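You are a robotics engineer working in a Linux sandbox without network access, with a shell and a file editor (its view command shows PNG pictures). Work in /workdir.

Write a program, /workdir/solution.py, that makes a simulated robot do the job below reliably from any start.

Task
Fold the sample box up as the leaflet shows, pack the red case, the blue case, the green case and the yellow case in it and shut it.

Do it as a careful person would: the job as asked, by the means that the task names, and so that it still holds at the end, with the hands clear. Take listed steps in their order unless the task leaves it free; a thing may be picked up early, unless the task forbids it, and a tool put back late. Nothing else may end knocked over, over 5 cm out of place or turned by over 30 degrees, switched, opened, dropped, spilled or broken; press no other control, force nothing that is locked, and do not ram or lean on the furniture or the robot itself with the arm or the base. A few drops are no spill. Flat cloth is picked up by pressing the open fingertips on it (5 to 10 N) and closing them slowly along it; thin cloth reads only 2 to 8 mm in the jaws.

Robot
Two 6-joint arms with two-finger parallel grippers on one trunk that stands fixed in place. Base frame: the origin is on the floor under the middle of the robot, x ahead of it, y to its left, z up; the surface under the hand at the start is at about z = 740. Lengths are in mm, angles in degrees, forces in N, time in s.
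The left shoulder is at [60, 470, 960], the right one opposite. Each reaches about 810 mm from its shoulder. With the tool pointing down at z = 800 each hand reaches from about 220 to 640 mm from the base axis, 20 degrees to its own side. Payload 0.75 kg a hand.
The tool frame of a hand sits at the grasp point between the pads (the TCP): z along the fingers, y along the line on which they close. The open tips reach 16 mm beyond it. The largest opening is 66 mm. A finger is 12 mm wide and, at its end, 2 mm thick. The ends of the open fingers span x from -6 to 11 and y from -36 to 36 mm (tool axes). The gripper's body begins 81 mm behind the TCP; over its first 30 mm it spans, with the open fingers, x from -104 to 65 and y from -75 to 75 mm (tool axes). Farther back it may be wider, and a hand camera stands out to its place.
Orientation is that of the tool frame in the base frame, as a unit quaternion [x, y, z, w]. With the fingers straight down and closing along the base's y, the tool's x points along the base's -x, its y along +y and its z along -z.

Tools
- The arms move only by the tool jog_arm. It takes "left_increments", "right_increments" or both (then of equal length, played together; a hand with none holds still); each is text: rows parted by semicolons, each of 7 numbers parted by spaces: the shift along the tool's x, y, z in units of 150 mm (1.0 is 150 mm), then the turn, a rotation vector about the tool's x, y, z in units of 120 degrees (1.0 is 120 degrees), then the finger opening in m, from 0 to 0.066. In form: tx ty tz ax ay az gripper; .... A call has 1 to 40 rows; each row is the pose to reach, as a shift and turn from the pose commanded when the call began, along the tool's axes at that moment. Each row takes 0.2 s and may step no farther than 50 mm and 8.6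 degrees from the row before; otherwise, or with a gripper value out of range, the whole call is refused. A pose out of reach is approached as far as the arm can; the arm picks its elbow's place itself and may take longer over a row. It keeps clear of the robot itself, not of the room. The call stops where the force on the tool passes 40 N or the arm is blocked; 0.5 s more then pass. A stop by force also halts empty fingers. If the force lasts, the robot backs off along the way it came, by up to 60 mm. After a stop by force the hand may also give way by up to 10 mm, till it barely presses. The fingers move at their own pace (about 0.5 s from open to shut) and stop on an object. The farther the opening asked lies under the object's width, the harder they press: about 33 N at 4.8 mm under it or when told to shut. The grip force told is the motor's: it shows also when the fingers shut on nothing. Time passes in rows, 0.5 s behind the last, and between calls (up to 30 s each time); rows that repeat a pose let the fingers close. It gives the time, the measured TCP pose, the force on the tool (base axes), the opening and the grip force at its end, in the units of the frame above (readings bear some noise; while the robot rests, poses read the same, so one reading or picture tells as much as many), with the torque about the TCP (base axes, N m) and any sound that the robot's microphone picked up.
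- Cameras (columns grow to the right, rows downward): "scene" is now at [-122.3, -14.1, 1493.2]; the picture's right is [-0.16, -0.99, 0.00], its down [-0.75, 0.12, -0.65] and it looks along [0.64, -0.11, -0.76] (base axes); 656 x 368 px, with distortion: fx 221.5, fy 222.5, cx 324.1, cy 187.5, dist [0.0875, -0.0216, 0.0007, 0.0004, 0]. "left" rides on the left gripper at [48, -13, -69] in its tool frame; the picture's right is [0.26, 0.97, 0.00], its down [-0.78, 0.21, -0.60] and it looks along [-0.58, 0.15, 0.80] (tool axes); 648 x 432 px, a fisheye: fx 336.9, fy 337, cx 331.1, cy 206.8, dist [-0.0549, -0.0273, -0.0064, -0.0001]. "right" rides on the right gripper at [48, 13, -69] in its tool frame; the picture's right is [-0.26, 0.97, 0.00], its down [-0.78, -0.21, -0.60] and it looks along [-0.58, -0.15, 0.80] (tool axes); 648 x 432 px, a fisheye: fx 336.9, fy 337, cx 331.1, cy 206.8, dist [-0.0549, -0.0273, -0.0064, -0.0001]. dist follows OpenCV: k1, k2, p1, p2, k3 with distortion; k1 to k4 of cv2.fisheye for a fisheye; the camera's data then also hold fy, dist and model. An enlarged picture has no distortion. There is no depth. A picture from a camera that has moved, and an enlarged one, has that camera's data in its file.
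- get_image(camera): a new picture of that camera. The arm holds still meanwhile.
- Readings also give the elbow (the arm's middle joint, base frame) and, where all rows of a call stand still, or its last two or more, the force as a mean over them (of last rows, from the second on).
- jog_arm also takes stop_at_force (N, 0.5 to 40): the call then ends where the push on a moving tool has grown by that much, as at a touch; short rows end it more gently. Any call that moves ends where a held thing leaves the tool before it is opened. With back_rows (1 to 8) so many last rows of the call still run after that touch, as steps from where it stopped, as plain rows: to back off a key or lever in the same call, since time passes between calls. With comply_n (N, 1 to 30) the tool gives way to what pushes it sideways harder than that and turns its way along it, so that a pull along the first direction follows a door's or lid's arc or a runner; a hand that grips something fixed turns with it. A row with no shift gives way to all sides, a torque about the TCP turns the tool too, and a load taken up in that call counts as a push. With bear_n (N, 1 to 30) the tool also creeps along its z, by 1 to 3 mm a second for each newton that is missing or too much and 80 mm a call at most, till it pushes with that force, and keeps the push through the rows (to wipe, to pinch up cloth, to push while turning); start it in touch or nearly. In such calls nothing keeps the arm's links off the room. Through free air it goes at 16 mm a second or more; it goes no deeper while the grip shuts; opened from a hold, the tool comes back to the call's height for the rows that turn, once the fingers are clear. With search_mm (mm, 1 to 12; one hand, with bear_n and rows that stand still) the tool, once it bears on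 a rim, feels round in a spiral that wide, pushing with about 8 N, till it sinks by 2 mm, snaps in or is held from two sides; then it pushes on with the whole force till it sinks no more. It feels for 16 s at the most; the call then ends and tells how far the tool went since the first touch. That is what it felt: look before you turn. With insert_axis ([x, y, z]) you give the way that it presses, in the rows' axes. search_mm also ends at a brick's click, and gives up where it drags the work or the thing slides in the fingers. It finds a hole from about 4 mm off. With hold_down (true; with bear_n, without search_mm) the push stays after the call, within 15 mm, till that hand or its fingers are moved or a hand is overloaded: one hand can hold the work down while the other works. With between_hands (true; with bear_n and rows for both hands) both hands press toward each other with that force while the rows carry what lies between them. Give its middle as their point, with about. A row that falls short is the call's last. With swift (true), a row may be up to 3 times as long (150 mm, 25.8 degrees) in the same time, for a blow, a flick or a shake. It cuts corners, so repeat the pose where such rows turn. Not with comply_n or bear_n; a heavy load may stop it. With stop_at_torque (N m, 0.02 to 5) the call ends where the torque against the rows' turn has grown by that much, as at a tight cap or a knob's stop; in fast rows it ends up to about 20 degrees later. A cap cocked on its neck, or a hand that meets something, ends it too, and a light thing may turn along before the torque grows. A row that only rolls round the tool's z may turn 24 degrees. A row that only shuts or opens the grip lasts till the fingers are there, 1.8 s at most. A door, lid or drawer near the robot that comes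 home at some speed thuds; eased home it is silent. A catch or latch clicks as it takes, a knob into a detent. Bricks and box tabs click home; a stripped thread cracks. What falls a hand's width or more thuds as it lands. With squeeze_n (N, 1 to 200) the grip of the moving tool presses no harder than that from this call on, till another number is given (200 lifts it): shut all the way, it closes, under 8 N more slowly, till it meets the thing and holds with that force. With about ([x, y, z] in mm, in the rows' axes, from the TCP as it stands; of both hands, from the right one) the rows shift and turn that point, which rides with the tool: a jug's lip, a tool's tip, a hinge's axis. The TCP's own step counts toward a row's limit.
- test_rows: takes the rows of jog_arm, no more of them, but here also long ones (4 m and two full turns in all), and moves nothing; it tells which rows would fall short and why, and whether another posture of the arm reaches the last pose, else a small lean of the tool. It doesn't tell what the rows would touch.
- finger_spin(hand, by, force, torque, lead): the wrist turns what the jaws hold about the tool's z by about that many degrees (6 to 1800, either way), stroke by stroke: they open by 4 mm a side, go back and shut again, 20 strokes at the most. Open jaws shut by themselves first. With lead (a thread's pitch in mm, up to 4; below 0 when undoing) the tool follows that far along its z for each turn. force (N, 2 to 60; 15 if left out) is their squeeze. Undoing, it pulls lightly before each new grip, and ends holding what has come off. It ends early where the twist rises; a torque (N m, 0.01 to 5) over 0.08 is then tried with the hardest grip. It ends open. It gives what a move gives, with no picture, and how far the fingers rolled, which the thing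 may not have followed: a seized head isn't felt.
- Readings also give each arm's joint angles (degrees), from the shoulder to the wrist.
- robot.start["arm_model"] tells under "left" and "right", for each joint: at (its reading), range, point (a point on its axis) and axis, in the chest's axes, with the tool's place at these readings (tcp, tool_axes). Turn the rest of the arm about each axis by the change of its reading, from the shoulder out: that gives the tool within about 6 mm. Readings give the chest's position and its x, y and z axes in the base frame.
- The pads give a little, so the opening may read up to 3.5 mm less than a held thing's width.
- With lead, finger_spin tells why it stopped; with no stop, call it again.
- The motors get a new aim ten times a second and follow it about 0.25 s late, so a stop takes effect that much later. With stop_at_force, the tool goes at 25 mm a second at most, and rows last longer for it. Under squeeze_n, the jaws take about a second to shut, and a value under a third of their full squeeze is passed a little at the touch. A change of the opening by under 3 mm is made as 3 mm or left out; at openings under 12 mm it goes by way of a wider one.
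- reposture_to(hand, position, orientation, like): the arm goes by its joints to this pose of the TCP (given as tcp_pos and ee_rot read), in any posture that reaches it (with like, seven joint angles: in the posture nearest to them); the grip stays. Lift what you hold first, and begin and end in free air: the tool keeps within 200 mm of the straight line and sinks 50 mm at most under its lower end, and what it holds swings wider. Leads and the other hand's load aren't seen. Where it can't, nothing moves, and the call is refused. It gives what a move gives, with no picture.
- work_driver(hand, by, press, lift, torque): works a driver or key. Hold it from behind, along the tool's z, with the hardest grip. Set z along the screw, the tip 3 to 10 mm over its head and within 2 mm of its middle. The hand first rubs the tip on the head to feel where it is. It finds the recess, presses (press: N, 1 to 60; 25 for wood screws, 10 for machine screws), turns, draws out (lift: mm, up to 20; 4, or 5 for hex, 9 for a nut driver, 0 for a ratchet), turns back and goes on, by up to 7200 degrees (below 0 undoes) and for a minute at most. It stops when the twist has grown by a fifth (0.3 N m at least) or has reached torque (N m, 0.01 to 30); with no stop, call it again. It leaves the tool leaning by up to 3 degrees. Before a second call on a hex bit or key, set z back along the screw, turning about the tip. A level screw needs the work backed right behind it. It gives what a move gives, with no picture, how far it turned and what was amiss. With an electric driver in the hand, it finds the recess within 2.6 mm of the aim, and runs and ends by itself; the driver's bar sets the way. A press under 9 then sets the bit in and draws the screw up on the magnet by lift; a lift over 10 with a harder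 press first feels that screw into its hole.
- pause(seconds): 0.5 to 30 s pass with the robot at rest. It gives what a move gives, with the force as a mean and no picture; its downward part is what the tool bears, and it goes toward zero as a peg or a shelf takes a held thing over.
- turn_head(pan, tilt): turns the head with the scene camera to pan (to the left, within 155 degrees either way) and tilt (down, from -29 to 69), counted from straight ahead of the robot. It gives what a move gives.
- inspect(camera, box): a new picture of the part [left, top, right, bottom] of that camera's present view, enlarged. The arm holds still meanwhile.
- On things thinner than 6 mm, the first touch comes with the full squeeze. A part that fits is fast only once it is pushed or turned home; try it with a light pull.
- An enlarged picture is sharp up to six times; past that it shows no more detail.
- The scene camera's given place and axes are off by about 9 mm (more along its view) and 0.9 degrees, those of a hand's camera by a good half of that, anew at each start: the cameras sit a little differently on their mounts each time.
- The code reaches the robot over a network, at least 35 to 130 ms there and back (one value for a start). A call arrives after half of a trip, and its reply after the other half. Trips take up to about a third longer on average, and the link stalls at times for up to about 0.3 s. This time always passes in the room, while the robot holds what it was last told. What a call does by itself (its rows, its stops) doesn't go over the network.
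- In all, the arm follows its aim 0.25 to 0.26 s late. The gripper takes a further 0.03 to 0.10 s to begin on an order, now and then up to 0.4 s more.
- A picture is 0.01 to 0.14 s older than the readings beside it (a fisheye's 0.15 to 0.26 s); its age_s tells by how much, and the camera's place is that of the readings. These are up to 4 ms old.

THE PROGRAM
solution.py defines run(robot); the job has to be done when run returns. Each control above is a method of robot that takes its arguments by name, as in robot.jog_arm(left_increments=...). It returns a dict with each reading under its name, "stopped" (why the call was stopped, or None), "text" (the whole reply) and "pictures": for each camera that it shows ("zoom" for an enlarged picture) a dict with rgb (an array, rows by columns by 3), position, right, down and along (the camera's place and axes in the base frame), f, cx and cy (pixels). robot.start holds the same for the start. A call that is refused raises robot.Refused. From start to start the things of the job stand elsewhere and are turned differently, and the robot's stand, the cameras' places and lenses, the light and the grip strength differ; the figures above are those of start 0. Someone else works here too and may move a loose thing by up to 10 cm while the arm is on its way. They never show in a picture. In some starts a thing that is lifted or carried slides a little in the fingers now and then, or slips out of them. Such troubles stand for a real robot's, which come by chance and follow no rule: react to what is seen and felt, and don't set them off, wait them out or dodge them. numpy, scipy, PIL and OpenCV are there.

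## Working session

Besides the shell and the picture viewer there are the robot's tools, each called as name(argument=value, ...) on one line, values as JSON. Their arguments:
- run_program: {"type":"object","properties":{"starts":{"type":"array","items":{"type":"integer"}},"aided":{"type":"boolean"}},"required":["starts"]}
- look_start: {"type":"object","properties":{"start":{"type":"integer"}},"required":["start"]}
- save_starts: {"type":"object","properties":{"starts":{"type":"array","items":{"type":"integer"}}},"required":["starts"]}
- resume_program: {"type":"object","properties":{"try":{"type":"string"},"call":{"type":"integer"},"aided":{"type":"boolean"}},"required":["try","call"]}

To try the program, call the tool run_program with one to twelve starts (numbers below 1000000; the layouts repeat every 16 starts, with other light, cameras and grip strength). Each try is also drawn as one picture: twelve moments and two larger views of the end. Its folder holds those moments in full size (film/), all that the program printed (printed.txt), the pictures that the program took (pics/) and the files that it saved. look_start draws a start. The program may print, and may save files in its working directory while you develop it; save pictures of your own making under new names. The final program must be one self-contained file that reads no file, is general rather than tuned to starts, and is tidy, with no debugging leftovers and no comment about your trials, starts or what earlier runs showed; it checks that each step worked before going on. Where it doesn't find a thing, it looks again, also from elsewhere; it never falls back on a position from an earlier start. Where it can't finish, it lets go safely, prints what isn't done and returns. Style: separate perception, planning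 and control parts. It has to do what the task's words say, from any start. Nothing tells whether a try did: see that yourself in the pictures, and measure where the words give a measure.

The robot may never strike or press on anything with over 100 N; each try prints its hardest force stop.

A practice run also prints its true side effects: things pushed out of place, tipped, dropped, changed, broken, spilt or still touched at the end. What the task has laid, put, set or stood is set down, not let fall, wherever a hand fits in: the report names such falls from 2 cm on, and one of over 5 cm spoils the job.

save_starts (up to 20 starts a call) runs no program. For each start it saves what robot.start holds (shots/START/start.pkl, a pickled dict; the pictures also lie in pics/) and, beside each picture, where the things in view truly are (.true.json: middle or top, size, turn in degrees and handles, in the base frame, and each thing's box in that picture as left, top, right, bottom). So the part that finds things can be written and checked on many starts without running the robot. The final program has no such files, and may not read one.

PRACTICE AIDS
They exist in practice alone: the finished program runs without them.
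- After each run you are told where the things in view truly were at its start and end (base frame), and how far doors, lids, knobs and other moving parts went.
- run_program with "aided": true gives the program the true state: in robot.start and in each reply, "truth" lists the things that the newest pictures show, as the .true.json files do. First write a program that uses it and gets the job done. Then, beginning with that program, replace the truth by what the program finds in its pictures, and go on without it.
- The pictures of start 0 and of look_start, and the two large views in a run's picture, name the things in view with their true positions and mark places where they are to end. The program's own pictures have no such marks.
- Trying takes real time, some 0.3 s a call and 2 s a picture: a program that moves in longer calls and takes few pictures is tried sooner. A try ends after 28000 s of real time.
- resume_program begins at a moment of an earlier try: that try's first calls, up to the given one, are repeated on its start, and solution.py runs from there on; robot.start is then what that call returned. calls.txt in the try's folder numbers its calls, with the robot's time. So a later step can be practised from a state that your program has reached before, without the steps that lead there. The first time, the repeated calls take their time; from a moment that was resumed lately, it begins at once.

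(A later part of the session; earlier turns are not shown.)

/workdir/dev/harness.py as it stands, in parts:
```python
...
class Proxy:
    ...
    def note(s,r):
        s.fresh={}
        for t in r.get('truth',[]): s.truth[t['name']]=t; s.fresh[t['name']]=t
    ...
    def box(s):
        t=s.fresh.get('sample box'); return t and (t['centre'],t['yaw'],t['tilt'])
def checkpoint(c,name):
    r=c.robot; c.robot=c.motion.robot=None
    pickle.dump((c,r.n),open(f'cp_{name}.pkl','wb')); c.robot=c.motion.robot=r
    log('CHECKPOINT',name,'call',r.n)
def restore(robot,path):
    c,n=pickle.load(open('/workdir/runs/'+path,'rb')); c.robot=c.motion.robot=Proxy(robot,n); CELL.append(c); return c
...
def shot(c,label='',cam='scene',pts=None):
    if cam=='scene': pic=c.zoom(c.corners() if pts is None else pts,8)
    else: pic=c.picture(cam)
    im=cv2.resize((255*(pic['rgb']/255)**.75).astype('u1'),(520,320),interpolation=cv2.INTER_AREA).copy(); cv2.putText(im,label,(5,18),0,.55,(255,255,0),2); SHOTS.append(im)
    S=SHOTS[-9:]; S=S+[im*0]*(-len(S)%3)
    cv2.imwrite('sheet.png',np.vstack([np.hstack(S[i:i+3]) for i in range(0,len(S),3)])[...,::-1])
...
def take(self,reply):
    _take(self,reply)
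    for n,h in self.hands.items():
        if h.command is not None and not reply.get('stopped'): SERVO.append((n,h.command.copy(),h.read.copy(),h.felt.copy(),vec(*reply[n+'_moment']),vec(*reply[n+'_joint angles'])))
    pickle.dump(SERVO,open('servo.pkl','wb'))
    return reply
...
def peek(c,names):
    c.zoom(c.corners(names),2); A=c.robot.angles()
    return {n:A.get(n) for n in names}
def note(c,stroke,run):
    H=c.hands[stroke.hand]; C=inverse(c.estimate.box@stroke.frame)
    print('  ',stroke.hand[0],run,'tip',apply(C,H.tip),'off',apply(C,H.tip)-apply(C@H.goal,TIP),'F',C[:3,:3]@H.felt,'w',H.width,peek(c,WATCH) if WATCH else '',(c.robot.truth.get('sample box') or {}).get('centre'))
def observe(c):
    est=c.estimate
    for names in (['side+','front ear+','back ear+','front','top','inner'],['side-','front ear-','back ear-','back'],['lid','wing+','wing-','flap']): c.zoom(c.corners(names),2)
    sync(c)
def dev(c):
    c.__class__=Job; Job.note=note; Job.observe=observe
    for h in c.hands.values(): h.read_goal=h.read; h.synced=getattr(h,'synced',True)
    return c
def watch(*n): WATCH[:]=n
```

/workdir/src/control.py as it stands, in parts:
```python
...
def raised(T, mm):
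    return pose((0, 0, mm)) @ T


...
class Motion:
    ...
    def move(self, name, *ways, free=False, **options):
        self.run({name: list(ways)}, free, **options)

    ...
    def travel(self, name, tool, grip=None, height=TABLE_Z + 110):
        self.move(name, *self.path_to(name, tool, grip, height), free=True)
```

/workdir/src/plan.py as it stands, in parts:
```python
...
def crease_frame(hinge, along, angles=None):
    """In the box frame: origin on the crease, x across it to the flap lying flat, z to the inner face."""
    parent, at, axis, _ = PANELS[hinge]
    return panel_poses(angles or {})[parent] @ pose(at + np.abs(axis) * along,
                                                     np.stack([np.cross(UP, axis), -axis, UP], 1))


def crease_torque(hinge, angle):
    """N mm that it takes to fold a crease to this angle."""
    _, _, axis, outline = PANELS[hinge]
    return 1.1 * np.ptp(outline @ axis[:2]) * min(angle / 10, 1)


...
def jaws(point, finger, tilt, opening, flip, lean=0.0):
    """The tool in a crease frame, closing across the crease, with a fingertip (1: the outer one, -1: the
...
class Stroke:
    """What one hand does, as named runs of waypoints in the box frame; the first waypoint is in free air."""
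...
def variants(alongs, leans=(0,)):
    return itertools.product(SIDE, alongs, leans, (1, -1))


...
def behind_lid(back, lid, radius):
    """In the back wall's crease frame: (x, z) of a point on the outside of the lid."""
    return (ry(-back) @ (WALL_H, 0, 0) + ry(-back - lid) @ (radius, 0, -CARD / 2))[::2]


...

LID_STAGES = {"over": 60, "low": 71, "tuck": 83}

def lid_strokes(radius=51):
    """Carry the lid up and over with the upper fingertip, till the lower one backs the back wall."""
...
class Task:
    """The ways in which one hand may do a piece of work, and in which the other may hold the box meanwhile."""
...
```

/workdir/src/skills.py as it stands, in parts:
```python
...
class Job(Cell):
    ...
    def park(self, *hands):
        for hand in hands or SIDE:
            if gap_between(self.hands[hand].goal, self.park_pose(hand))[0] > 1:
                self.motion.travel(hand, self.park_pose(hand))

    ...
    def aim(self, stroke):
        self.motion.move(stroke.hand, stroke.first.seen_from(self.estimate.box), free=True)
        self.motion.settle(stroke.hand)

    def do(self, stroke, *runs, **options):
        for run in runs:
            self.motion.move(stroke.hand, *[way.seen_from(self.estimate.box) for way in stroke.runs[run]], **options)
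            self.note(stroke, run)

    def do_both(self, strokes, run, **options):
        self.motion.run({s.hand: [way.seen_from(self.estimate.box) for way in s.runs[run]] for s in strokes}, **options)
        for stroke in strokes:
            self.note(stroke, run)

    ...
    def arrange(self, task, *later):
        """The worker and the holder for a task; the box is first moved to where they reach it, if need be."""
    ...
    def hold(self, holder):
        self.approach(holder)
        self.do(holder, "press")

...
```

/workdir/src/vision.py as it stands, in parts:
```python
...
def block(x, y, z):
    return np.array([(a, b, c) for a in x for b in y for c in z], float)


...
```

View /workdir/s.png

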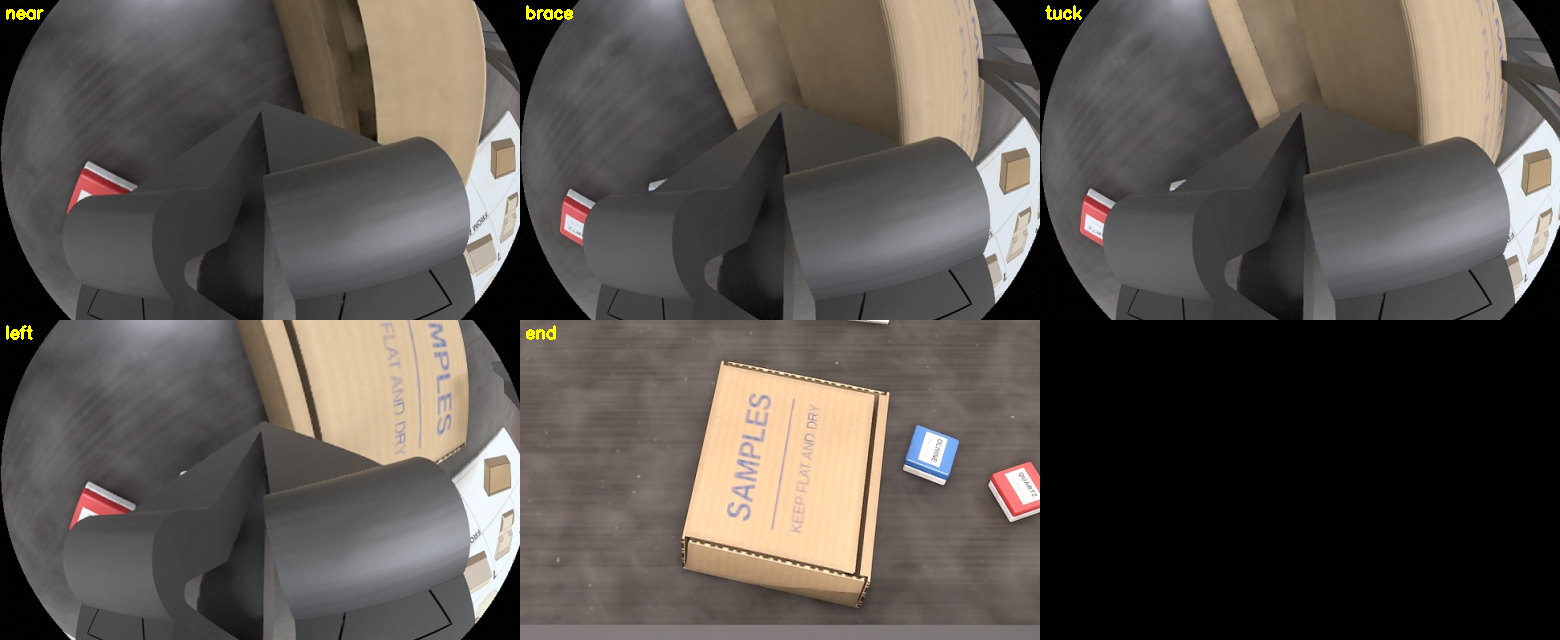

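```bash
cd /workdir; python3 - <<'E'
s=open('src/plan.py').read()
a=s.index('LID_STAGES ='); b=s.index('LEANS = ')
s=s[:a]+'''def lid_strokes(radius=86):
    """With the shut fingers behind the lid, stand the back wall up and carry the lid over and down."""
    for hand, along, lean, flip in variants((0, -30, 30), (0, 15, -15)):
        def at(point, push=(0, 0, 0), pace=12, rest=0):
            return Way(jaws(point, -1, -48, -3, flip, lean), 0, push, pace, rest)

        def behind(back, lid, r, pace=12, more=(0, 0, 0)):
            torque = crease_torque("lid", 90) - 65 * sin(lid)
            return at(behind_lid(back, lid, r), ry(-back - lid) @ (0, 0, torque / r) + more, pace)
        shut = behind_lid(90, 90, radius + 4)
        yield Stroke(hand, crease_frame("back", along), cost=abs(lean) + abs(along) / 3,
                     hover=[at(behind_lid(30, 0, 190))],
                     fold=[at(behind_lid(26, 0, 120))] + [behind(a, 0, r) for a, r in ((45, 105), (60, 100), (75, 90))]
                     + [behind(90, a, radius - 8 + a / 8) for a in np.linspace(0, 60, 6)],
                     low=[behind(90, 70, radius, 5)],
                     brace=[behind(90, 70, radius, 4, (-k, 0, -k)) for k in (0, 0.3, 1, 1.5)],
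                     tuck=[behind(90, 83, radius, 2, (-1, 0, -5))],
                     press=[at(shut, (-1, 0, -6), 3), at(shut, (-2, 0, -12), 3, 2)],
                     leave=[at(shut, pace=3), at(shut + (0, 12), pace=4), at(shut + (12, 60))])


def wall_strokes(force=22):
    """Press on the top of the front wall, leaning away from the lid; then push the edge of the lid's flap
    in over the wall with the upright back of a finger."""
    for hand, along, lean, flip in variants((0, -40, 40), (0, 15, -15)):
        def at(shift, tilt, push=(0, 0, 0), pace=4, rest=0):
            return Way(jaws(vec(0, WALL_H + CARD / 2) + shift, -1, -tilt, 0, flip, lean), 0, push, pace, rest)
        stroke = Stroke(hand, crease_frame("front", along), cost=abs(lean) / 3 + abs(along) / 5, hover=[at((-3, 9), 42)],
                        press=[at((-3, 0), 42, (-3, 0, -force / 2)), at((-3, 0), 42, (-6, 0, -force), rest=1)],
                        off=[at((-3, 0), 42, (0, 0, -5)), at((3, 5), 42), at((40, 12), 42, pace=10), at((40, 6), 22, pace=10)],
                        brace=[at((x, 6), 22, (-push, 0, 0), 4) for x, push in ((10, 0), (2, 1), (-6, 2.5), (-13, 3.5))],
                        leave=[at((0, 8), 22), at((25, 20), 22, pace=8)])
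        stroke.states = ()
        yield stroke


'''+s[b:]
open('src/plan.py','w').write(s)
E
cat > solution.py <<'E'
import sys; sys.path.insert(0,'/workdir/dev')
from harness import *
@guarded
def run(robot):
    c=dev(restore(robot,'061_start10/cp_raised.pkl')); m=c.motion
    watch('back','lid','flap')
    t=Task(lid_strokes(),wall_strokes()); w,h=c.arrange(t)
    c.hold(h); m.travel(w.hand,c.estimate.box@w.first.tool,0,TABLE_Z+190); c.aim(w); c.do(w,'fold')
    checkpoint(c,'over')
    c.do(h,'off'); c.do(w,'low'); c.observe()
    c.do_both((w,h),'brace'); shot(c,'brace'); c.do(w,'tuck'); shot(c,'tuck'); c.do(h,'leave')
    c.do(w,'press');  print(m.reply.get('heard')); checkpoint(c,'press')
    m.take(c.robot.pause(seconds=8)); c.do(w,'leave'); c.park(); c.observe(); shot(c,'end'); m.take(c.robot.pause(seconds=30)); print(peek(c,['back','lid','flap']))
E
```

```text
(no output)
```

resume_program(try="061_start10", call=723, aided=true)

```text
start 10: the program ran to its end; ended at 1145 s after 42 calls; force stops 0; side effects: none; picture: runs/066_start10/film.png
truly, at the start (base frame, mm): sample box middle [357.0, -25.0, 741.0], turned -8.0 degrees; red case middle [339.0, -344.0, 749.0], turned -161.0 degrees; sample box inside top [357.0, -24.0, 743.0], turned -8.0 degrees; blue case middle [377.0, -268.0, 749.0], turned 156.0 degrees; green case middle [276.0, 315.0, 749.0], turned 180.0 degrees; yellow case middle [474.0, 343.0, 749.0], turned -114.0 degrees; sample box inner wall middle [337.0, -174.0, 741.0], turned to 0.0 degrees (shut 90.0, open 0.0); sample box wall top middle [340.0, -149.0, 741.0], turned to -0.0 degrees (shut 90.0, open 0.0); sample box front wall middle [343.0, -124.0, 741.0], turned to -0.0 degrees (shut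 90.0, open 0.0); sample box right front ear middle [456.0, -141.0, 741.0], turned to -0.0 degrees (shut 90.0, open 0.0); sample box lid middle [383.0, 166.0, 741.0], turned to 0.0 degrees (shut 90.0, open 0.0); sample box left front ear middle [230.0, -111.0, 741.0], turned to -0.0 degrees (shut 90.0, open 0.0); sample box right side middle [470.0, -41.0, 741.0], turned to 0.0 degrees (shut 90.0, open 0.0); sample box lid flap middle [395.0, 255.0, 741.0], turned to 0.0 degrees (shut 90.0, open 0.0); sample box left lid wing middle [280.0, 183.0, 741.0], turned to 0.0 degrees (shut 90.0, open 0.0); sample box back wall middle [370.0, 73.0, 741.0], turned to -0.0 degrees (shut 90.0, open 0.0)
truly, at the end (base frame, mm): sample box middle [344.0, -136.0, 741.0], turned -14.0 degrees; red case middle [339.0, -344.0, 749.0], turned -161.0 degrees; sample box inside top [344.0, -134.0, 743.0], turned -14.0 degrees; blue case middle [377.0, -268.0, 749.0], turned 156.0 degrees; green case middle [276.0, 315.0, 749.0], turned 180.0 degrees; yellow case middle [474.0, 343.0, 749.0], turned -114.0 degrees; sample box wall top middle [326.0, -207.0, 787.0], turned to 88.5 degrees (shut 90.0, open 0.0); sample box front wall middle [325.0, -210.0, 764.0], turned to 89.3 degrees (shut 90.0, open 0.0); sample box inner wall middle [327.0, -203.0, 765.0], turned to 90.6 degrees (shut 90.0, open 0.0); sample box lid flap middle [328.0, -199.0, 764.0], turned to 85.1 degrees (shut 90.0, open 0.0); sample box left front ear middle [265.0, -191.0, 764.0], turned to 89.6 degrees (shut 90.0, open 0.0); sample box lid middle [346.0, -129.0, 784.0], turned to 94.5 degrees (shut 90.0, open 0.0); sample box right side middle [433.0, -158.0, 764.0], turned to 89.6 degrees (shut 90.0, open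 0.0); sample box right lid wing middle [426.0, -152.0, 767.0], turned to 101.7 degrees (shut 90.0, open 0.0); sample box left lid wing middle [263.0, -110.0, 767.0], turned to 96.7 degrees (shut 90.0, open 0.0); sample box left side middle [255.0, -113.0, 764.0], turned to 89.6 degrees (shut 90.0, open 0.0)
truly, parts that move: sample box inner wall turns from 90 (shut) to 0 (open) degrees: 0 at the start, 0 to 90.6 on the way, 90.6 at the end; sample box wall top turns from 90 (shut) to 0 (open) degrees: -0 at the start, -0 to 88.5 on the way, 88.5 at the end; sample box front wall turns from 90 (shut) to 0 (open) degrees: -0 at the start, -0 to 90.6 on the way, 89.3 at the end; sample box right front ear turns from 90 (shut) to 0 (open) degrees: -0 at the start, -0 to -0 on the way, -0 at the end; sample box lid turns from 90 (shut) to 0 (open) degrees: 0 at the start, -0.1 to 94.5 on the way, 94.5 at the end; sample box left front ear turns from 90 (shut) to 0 (open) degrees: -0 at the start, -0 to 90.1 on the way, 89.6 at the end; sample box right side turns from 90 (shut) to 0 (open) degrees: 0 at the start, 0 to 89.6 on the way, 89.6 at the end; sample box lid flap turns from 90 (shut) to 0 (open) degrees: 0 at the start, 0 to 112.4 on the way, 85.1 at the end
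```

```bash
cd /workdir; d=$(ls -d runs/*/ | tail -1); cat ${d}out.txt | cut -c1-200; cp ${d}sheet.png s.png
```

```text
   r press tip [-3.3 -1.3 47.1] off [-0.3 -1.3  0.6] F [ 3.2  1.1 18. ] w 0.0 {'back': 39.7, 'lid': None, 'flap': 64.1} [351.0, -120.0, 741.0]
   l fold tip [-70.6  -3.1  87.5] off [ 3.8 -3.1 -2.7] F [3.4 1.8 1.7] w 0.0 {'back': 90.6, 'lid': 57.8, 'flap': 64.1} [351.0, -120.0, 741.0]
CHECKPOINT over call 734
   r off tip [39.7 -0.6 52.6] off [-0.3 -0.6  0.1] F [ 1.3 -0.9  1.3] w 0.0 {'back': 90.6, 'lid': 57.1, 'flap': 64.1} [348.0, -123.0, 741.0]
   l low tip [-81.   -1.4  77.4] off [ 0.4 -1.4  0.5] F [2.6 1.9 2.1] w 0.0 {'back': 90.6, 'lid': 66.0, 'flap': 64.1} [348.0, -124.0, 741.0]
sync  50 98 [ 352.9 -122.1  -13.5] ([348.0, -124.0, 741.0], -12.0, 0) front:89 top:88 inner:91 back:91 lid:66 flap:64 side+:89 fe+:80 be+:90 wing+:102 side-:89 fe-:90 be-:92 wing-:97
   l brace tip [-81.6  -2.7  80.4] off [-0.3 -2.7  3.4] F [5.8 2.8 8.4] w 0.0 {'back': 90.6, 'lid': 63.1, 'flap': 111.2} [346.0, -132.0, 741.0]
   r brace tip [-8.6  0.4 48.9] off [ 4.4  0.4 -3.6] F [ 4.3 -0.8 -3.2] w 0.0 {'back': 90.6, 'lid': 63.1, 'flap': 111.4} [346.0, -132.0, 741.0]
   l tuck tip [-86.8  -8.3  78.9] off [-0.6 -8.3 20.8] F [15.2  8.2 19.7] w 0.0 {'back': 90.6, 'lid': 64.2, 'flap': 112.4} [350.0, -138.0, 741.0]
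   r leave tip [24.3 -0.8 67.3] off [-0.7 -0.8  0.8] F [-1.5  0.5 -0.5] w 0.0 {'back': 87.7, 'lid': 85.5, 'flap': 91.8} [345.0, -136.0, 741.0]
   l press tip [-91.1   2.9  42. ] off [-0.1  2.9 -5.6] F [ 0.6 -0.8  9.8] w 0.0 {'back': 88.4, 'lid': 94.3, 'flap': 85.6} [344.0, -136.0, 741.0]
None
CHECKPOINT press call 753
   l leave tip [-78.2   0.  107.6] off [ 0.8  0.  -0. ] F [-2.4 -2.8 -1.2] w 0.0 {'back': 87.4, 'lid': 94.5, 'flap': 85.1} [344.0, -136.0, 741.0]
sync  32 107 [ 353.9 -120.3  -13.1] ([344.0, -136.0, 741.0], -14.0, 0) front:89 top:88 inner:91 back:87 lid:94 flap:85 side+:90 fe+:80 be+:89 wing+:102 side-:90 fe-:90 be-:89 wing-:97
{'back': None, 'lid': 94.5, 'flap': 85.1}
CHECKPOINT end call 765
```

```bash
cd /workdir; cat > solution.py <<'E'
import sys; sys.path.insert(0,'/workdir/dev')
from harness import *
@guarded
def run(robot):
    c=dev(restore(robot,'066_start10/cp_over.pkl')); m=c.motion
    watch('back','lid','flap')
    t=Task(lid_strokes(),wall_strokes()); w,h=c.arrange(t)
    print('variant',list(variants((0,-40,40),(0,15,-15)))[t.holders.index(h)])
    c.do(h,'off'); c.do(w,'low'); c.observe()
    c.do_both((w,h),'brace')
    H=c.hands[h.hand]; F=c.estimate.box@h.frame
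    shot(c,'brace',pts=H.tip+block((-40,40),(-50,50),(-10,70))); shot(c,'brace',w.hand)
    for k in range(7):
        m.move(h.hand,Way(raised(H.goal,4),force=H.force,pace=2)); note(c,h,'up%d'%k); print('      W',F[:3,:3].T@c.hands[w.hand].felt)
    shot(c,'up',pts=H.tip+block((-40,40),(-50,50),(-10,70)))
E
```

```text
(no output)
```

resume_program(try="066_start10", call=734, aided=true)

```text
start 10: the program ran to its end; ended at 1097 s after 28 calls; force stops 0; side effects: flat box lid is still touched; flat box flap is still touched; picture: runs/067_start10/film.png
truly, at the start (base frame, mm): sample box middle [357.0, -25.0, 741.0], turned -8.0 degrees; red case middle [339.0, -344.0, 749.0], turned -161.0 degrees; sample box inside top [357.0, -24.0, 743.0], turned -8.0 degrees; blue case middle [377.0, -268.0, 749.0], turned 156.0 degrees; green case middle [276.0, 315.0, 749.0], turned 180.0 degrees; yellow case middle [474.0, 343.0, 749.0], turned -114.0 degrees; sample box inner wall middle [337.0, -174.0, 741.0], turned to 0.0 degrees (shut 90.0, open 0.0); sample box wall top middle [340.0, -149.0, 741.0], turned to -0.0 degrees (shut 90.0, open 0.0); sample box front wall middle [343.0, -124.0, 741.0], turned to -0.0 degrees (shut 90.0, open 0.0); sample box right front ear middle [456.0, -141.0, 741.0], turned to -0.0 degrees (shut 90.0, open 0.0); sample box lid middle [383.0, 166.0, 741.0], turned to 0.0 degrees (shut 90.0, open 0.0); sample box left front ear middle [230.0, -111.0, 741.0], turned to -0.0 degrees (shut 90.0, open 0.0); sample box right side middle [470.0, -41.0, 741.0], turned to 0.0 degrees (shut 90.0, open 0.0); sample box lid flap middle [395.0, 255.0, 741.0], turned to 0.0 degrees (shut 90.0, open 0.0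); sample box left lid wing middle [280.0, 183.0, 741.0], turned to 0.0 degrees (shut 90.0, open 0.0); sample box back wall middle [370.0, 73.0, 741.0], turned to -0.0 degrees (shut 90.0, open 0.0)
truly, at the end (base frame, mm): sample box middle [346.0, -137.0, 741.0], turned -14.0 degrees; red case middle [339.0, -344.0, 749.0], turned -161.0 degrees; blue case middle [317.0, -262.0, 749.0], turned 150.0 degrees; green case middle [276.0, 315.0, 749.0], turned 180.0 degrees; yellow case middle [474.0, 343.0, 749.0], turned -114.0 degrees; sample box lid flap middle [334.0, -185.0, 838.0], turned to 117.2 degrees (shut 90.0, open 0.0); sample box lid middle [349.0, -123.0, 821.0], turned to 60.5 degrees (shut 90.0, open 0.0); sample box wall top middle [328.0, -208.0, 787.0], turned to 88.4 degrees (shut 90.0, open 0.0); sample box inner wall middle [329.0, -204.0, 765.0], turned to 90.7 degrees (shut 90.0, open 0.0); sample box front wall middle [327.0, -211.0, 764.0], turned to 89.3 degrees (shut 90.0, open 0.0); sample box right lid wing middle [427.0, -154.0, 808.0], turned to 101.7 degrees (shut 90.0, open 0.0); sample box back wall middle [364.0, -62.0, 764.0], turned to 90.5 degrees (shut 90.0, open 0.0); sample box left front ear middle [267.0, -193.0, 764.0], turned to 89.6 degrees (shut 90.0, open 0.0); sample box left lid wing middle [264.0, -113.0, 808.0], turned to 96.7 degrees (shut 90.0, open 0.0); sample box right side middle [435.0, -159.0, 764.0], turned to 89.1 degrees (shut 90.0, open 0.0); sample box left back ear middle [299.0, -50.0, 764.0], turned to 91.7 degrees (shut 90.0, open 0.0)
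truly, parts that move: sample box inner wall turns from 90 (shut) to 0 (open) degrees: 0 at the start, 0 to 90.7 on the way, 90.7 at the end; sample box wall top turns from 90 (shut) to 0 (open) degrees: -0 at the start, -0 to 88.5 on the way, 88.4 at the end; sample box front wall turns from 90 (shut) to 0 (open) degrees: -0 at the start, -0 to 90.6 on the way, 89.3 at the end; sample box right front ear turns from 90 (shut) to 0 (open) degrees: -0 at the start, -0 to -0 on the way, -0 at the end; sample box lid turns from 90 (shut) to 0 (open) degrees: 0 at the start, -0.1 to 66 on the way, 60.5 at the end; sample box left front ear turns from 90 (shut) to 0 (open) degrees: -0 at the start, -0 to 90.1 on the way, 89.6 at the end; sample box right side turns from 90 (shut) to 0 (open) degrees: 0 at the start, 0 to 89.2 on the way, 89.1 at the end; sample box lid flap turns from 90 (shut) to 0 (open) degrees: 0 at the start, 0 to 117.2 on the way, 117.2 at the end
```

```bash
cd /workdir; d=$(ls -d runs/*/ | tail -1); cat ${d}out.txt | cut -c1-200; cp ${d}sheet.png s.png
```

```text
variant ('right', 0, 0, -1)
   r off tip [40.  -0.6 52.6] off [ 0.  -0.6  0.1] F [ 2.  -1.   0.5] w 0.0 {'back': 90.6, 'lid': 57.1, 'flap': 64.1} [348.0, -123.0, 741.0]
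   l low tip [-81.2  -1.2  77.5] off [ 0.1 -1.2  0.5] F [2.7 2.7 2.1] w 0.0 {'back': 90.6, 'lid': 66.0, 'flap': 64.1} [348.0, -125.0, 741.0]
sync  48 98 [ 352.5 -122.1  -13.4] ([348.0, -125.0, 741.0], -12.0, 0) front:89 top:88 inner:91 back:91 lid:66 flap:64 side+:89 fe+:80 be+:90 wing+:102 side-:89 fe-:90 be-:92 wing-:97
   l brace tip [-81.4  -3.6  80.4] off [-0.  -3.6  3.4] F [3.7 0.3 9.2] w 0.0 {'back': 90.6, 'lid': 63.2, 'flap': 108.8} [346.0, -132.0, 741.0]
   r brace tip [-8.   1.2 49. ] off [ 5.   1.2 -3.5] F [ 5.2  0.2 -4.1] w 0.0 {'back': 90.6, 'lid': 63.2, 'flap': 108.9} [346.0, -132.0, 741.0]
   r up0 tip [-8.1  0.7 50.6] off [ 4.9  0.7 -5.9] F [ 2.9  2.1 -7.8] w 0.0 {'back': 90.6, 'lid': 62.5, 'flap': 110.4} [346.0, -133.0, 741.0]
      W [-4.5 -1.2 10.2]
   r up1 tip [-8.6  0.5 54.1] off [ 4.4  0.5 -6.4] F [ 3.   0.6 -7.4] w 0.0 {'back': 90.5, 'lid': 60.7, 'flap': 112.5} [346.0, -135.0, 741.0]
      W [-5.8 -3.4 10.4]
   r up2 tip [-8.   0.2 57.5] off [ 5.   0.2 -7. ] F [ 3.   2.6 -8.1] w 0.0 {'back': 90.6, 'lid': 59.3, 'flap': 113.0} [346.0, -136.0, 741.0]
      W [-5.6 -3.5 11.4]
   r up3 tip [-11.5  -0.   66. ] off [ 1.5 -0.  -2.5] F [ 4.   2.1 -3.8] w 0.0 {'back': 90.4, 'lid': 60.1, 'flap': 117.2} [346.0, -137.0, 741.0]
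      W [-3.9 -2.3  6.1]
   r up4 tip [-11.   -1.1  68.9] off [ 2.  -1.1 -3.6] F [ 3.7  0.2 -3.7] w 0.0 {'back': 90.4, 'lid': 60.4, 'flap': 116.8} [346.0, -137.0, 741.0]
      W [-3.1 -0.6  6.3]
   r up5 tip [-11.1  -1.6  72.9] off [ 1.9 -1.6 -3.6] F [ 3.6 -0.1 -4.7] w 0.0 {'back': 90.5, 'lid': 60.4, 'flap': 116.7} [346.0, -137.0, 741.0]
      W [-4.8 -1.1  6. ]
   r up6 tip [-11.   -1.9  76.4] off [ 2.  -1.9 -4.1] F [ 3.  -0.1 -4.2] w 0.0 {'back': 90.5, 'lid': 60.5, 'flap': 117.2} [346.0, -137.0, 741.0]
      W [-4.3 -0.5  6.6]
CHECKPOINT end call 762
```

View /workdir/s.png

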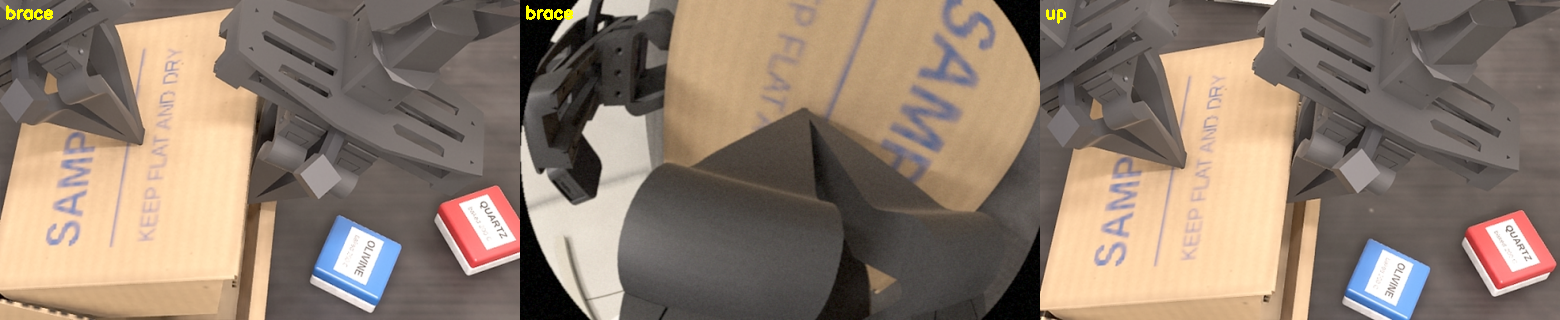

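```bash
cd /workdir; ls; wc -l src/*.py dev/*.py; cat solution.py; ls runs | tail -5
```

```text
dev
geo0.py
geo1.py
m1.png
m2.png
pics
rect.png
runs
s.png
shots
solution.py
src
start0
true_poses.npy
   93 src/armmodel.py
   94 src/boxmodel.py
  218 src/control.py
  108 src/geom.py
  351 src/plan.py
  122 src/skills.py
  327 src/vision.py
   93 src/work.py
   24 dev/a1.py
   21 dev/a2.py
   11 dev/a3.py
   21 dev/a4.py
   56 dev/a5.py
   15 dev/base.py
   25 dev/e1.py
   21 dev/e2.py
   41 dev/e3.py
   35 dev/e4.py
   63 dev/flat.py
   89 dev/harness.py
   29 dev/kin.py
   20 dev/p1.py
   19 dev/s1.py
   14 dev/t1.py
   17 dev/v1.py
   23 dev/v2.py
 1950 total
import sys; sys.path.insert(0,'/workdir/dev')
from harness import *
@guarded
def run(robot):
    c=dev(restore(robot,'066_start10/cp_over.pkl')); m=c.motion
    watch('back','lid','flap')
    t=Task(lid_strokes(),wall_strokes()); w,h=c.arrange(t)
    print('variant',list(variants((0,-40,40),(0,15,-15)))[t.holders.index(h)])
    c.do(h,'off'); c.do(w,'low'); c.observe()
    c.do_both((w,h),'brace')
    H=c.hands[h.hand]; F=c.estimate.box@h.frame
    shot(c,'brace',pts=H.tip+block((-40,40),(-50,50),(-10,70))); shot(c,'brace',w.hand)
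    for k in range(7):
        m.move(h.hand,Way(raised(H.goal,4),force=H.force,pace=2)); note(c,h,'up%d'%k); print('      W',F[:3,:3].T@c.hands[w.hand].felt)
    shot(c,'up',pts=H.tip+block((-40,40),(-50,50),(-10,70)))
063_start10
064_start10
065_start10
066_start10
067_start10
```

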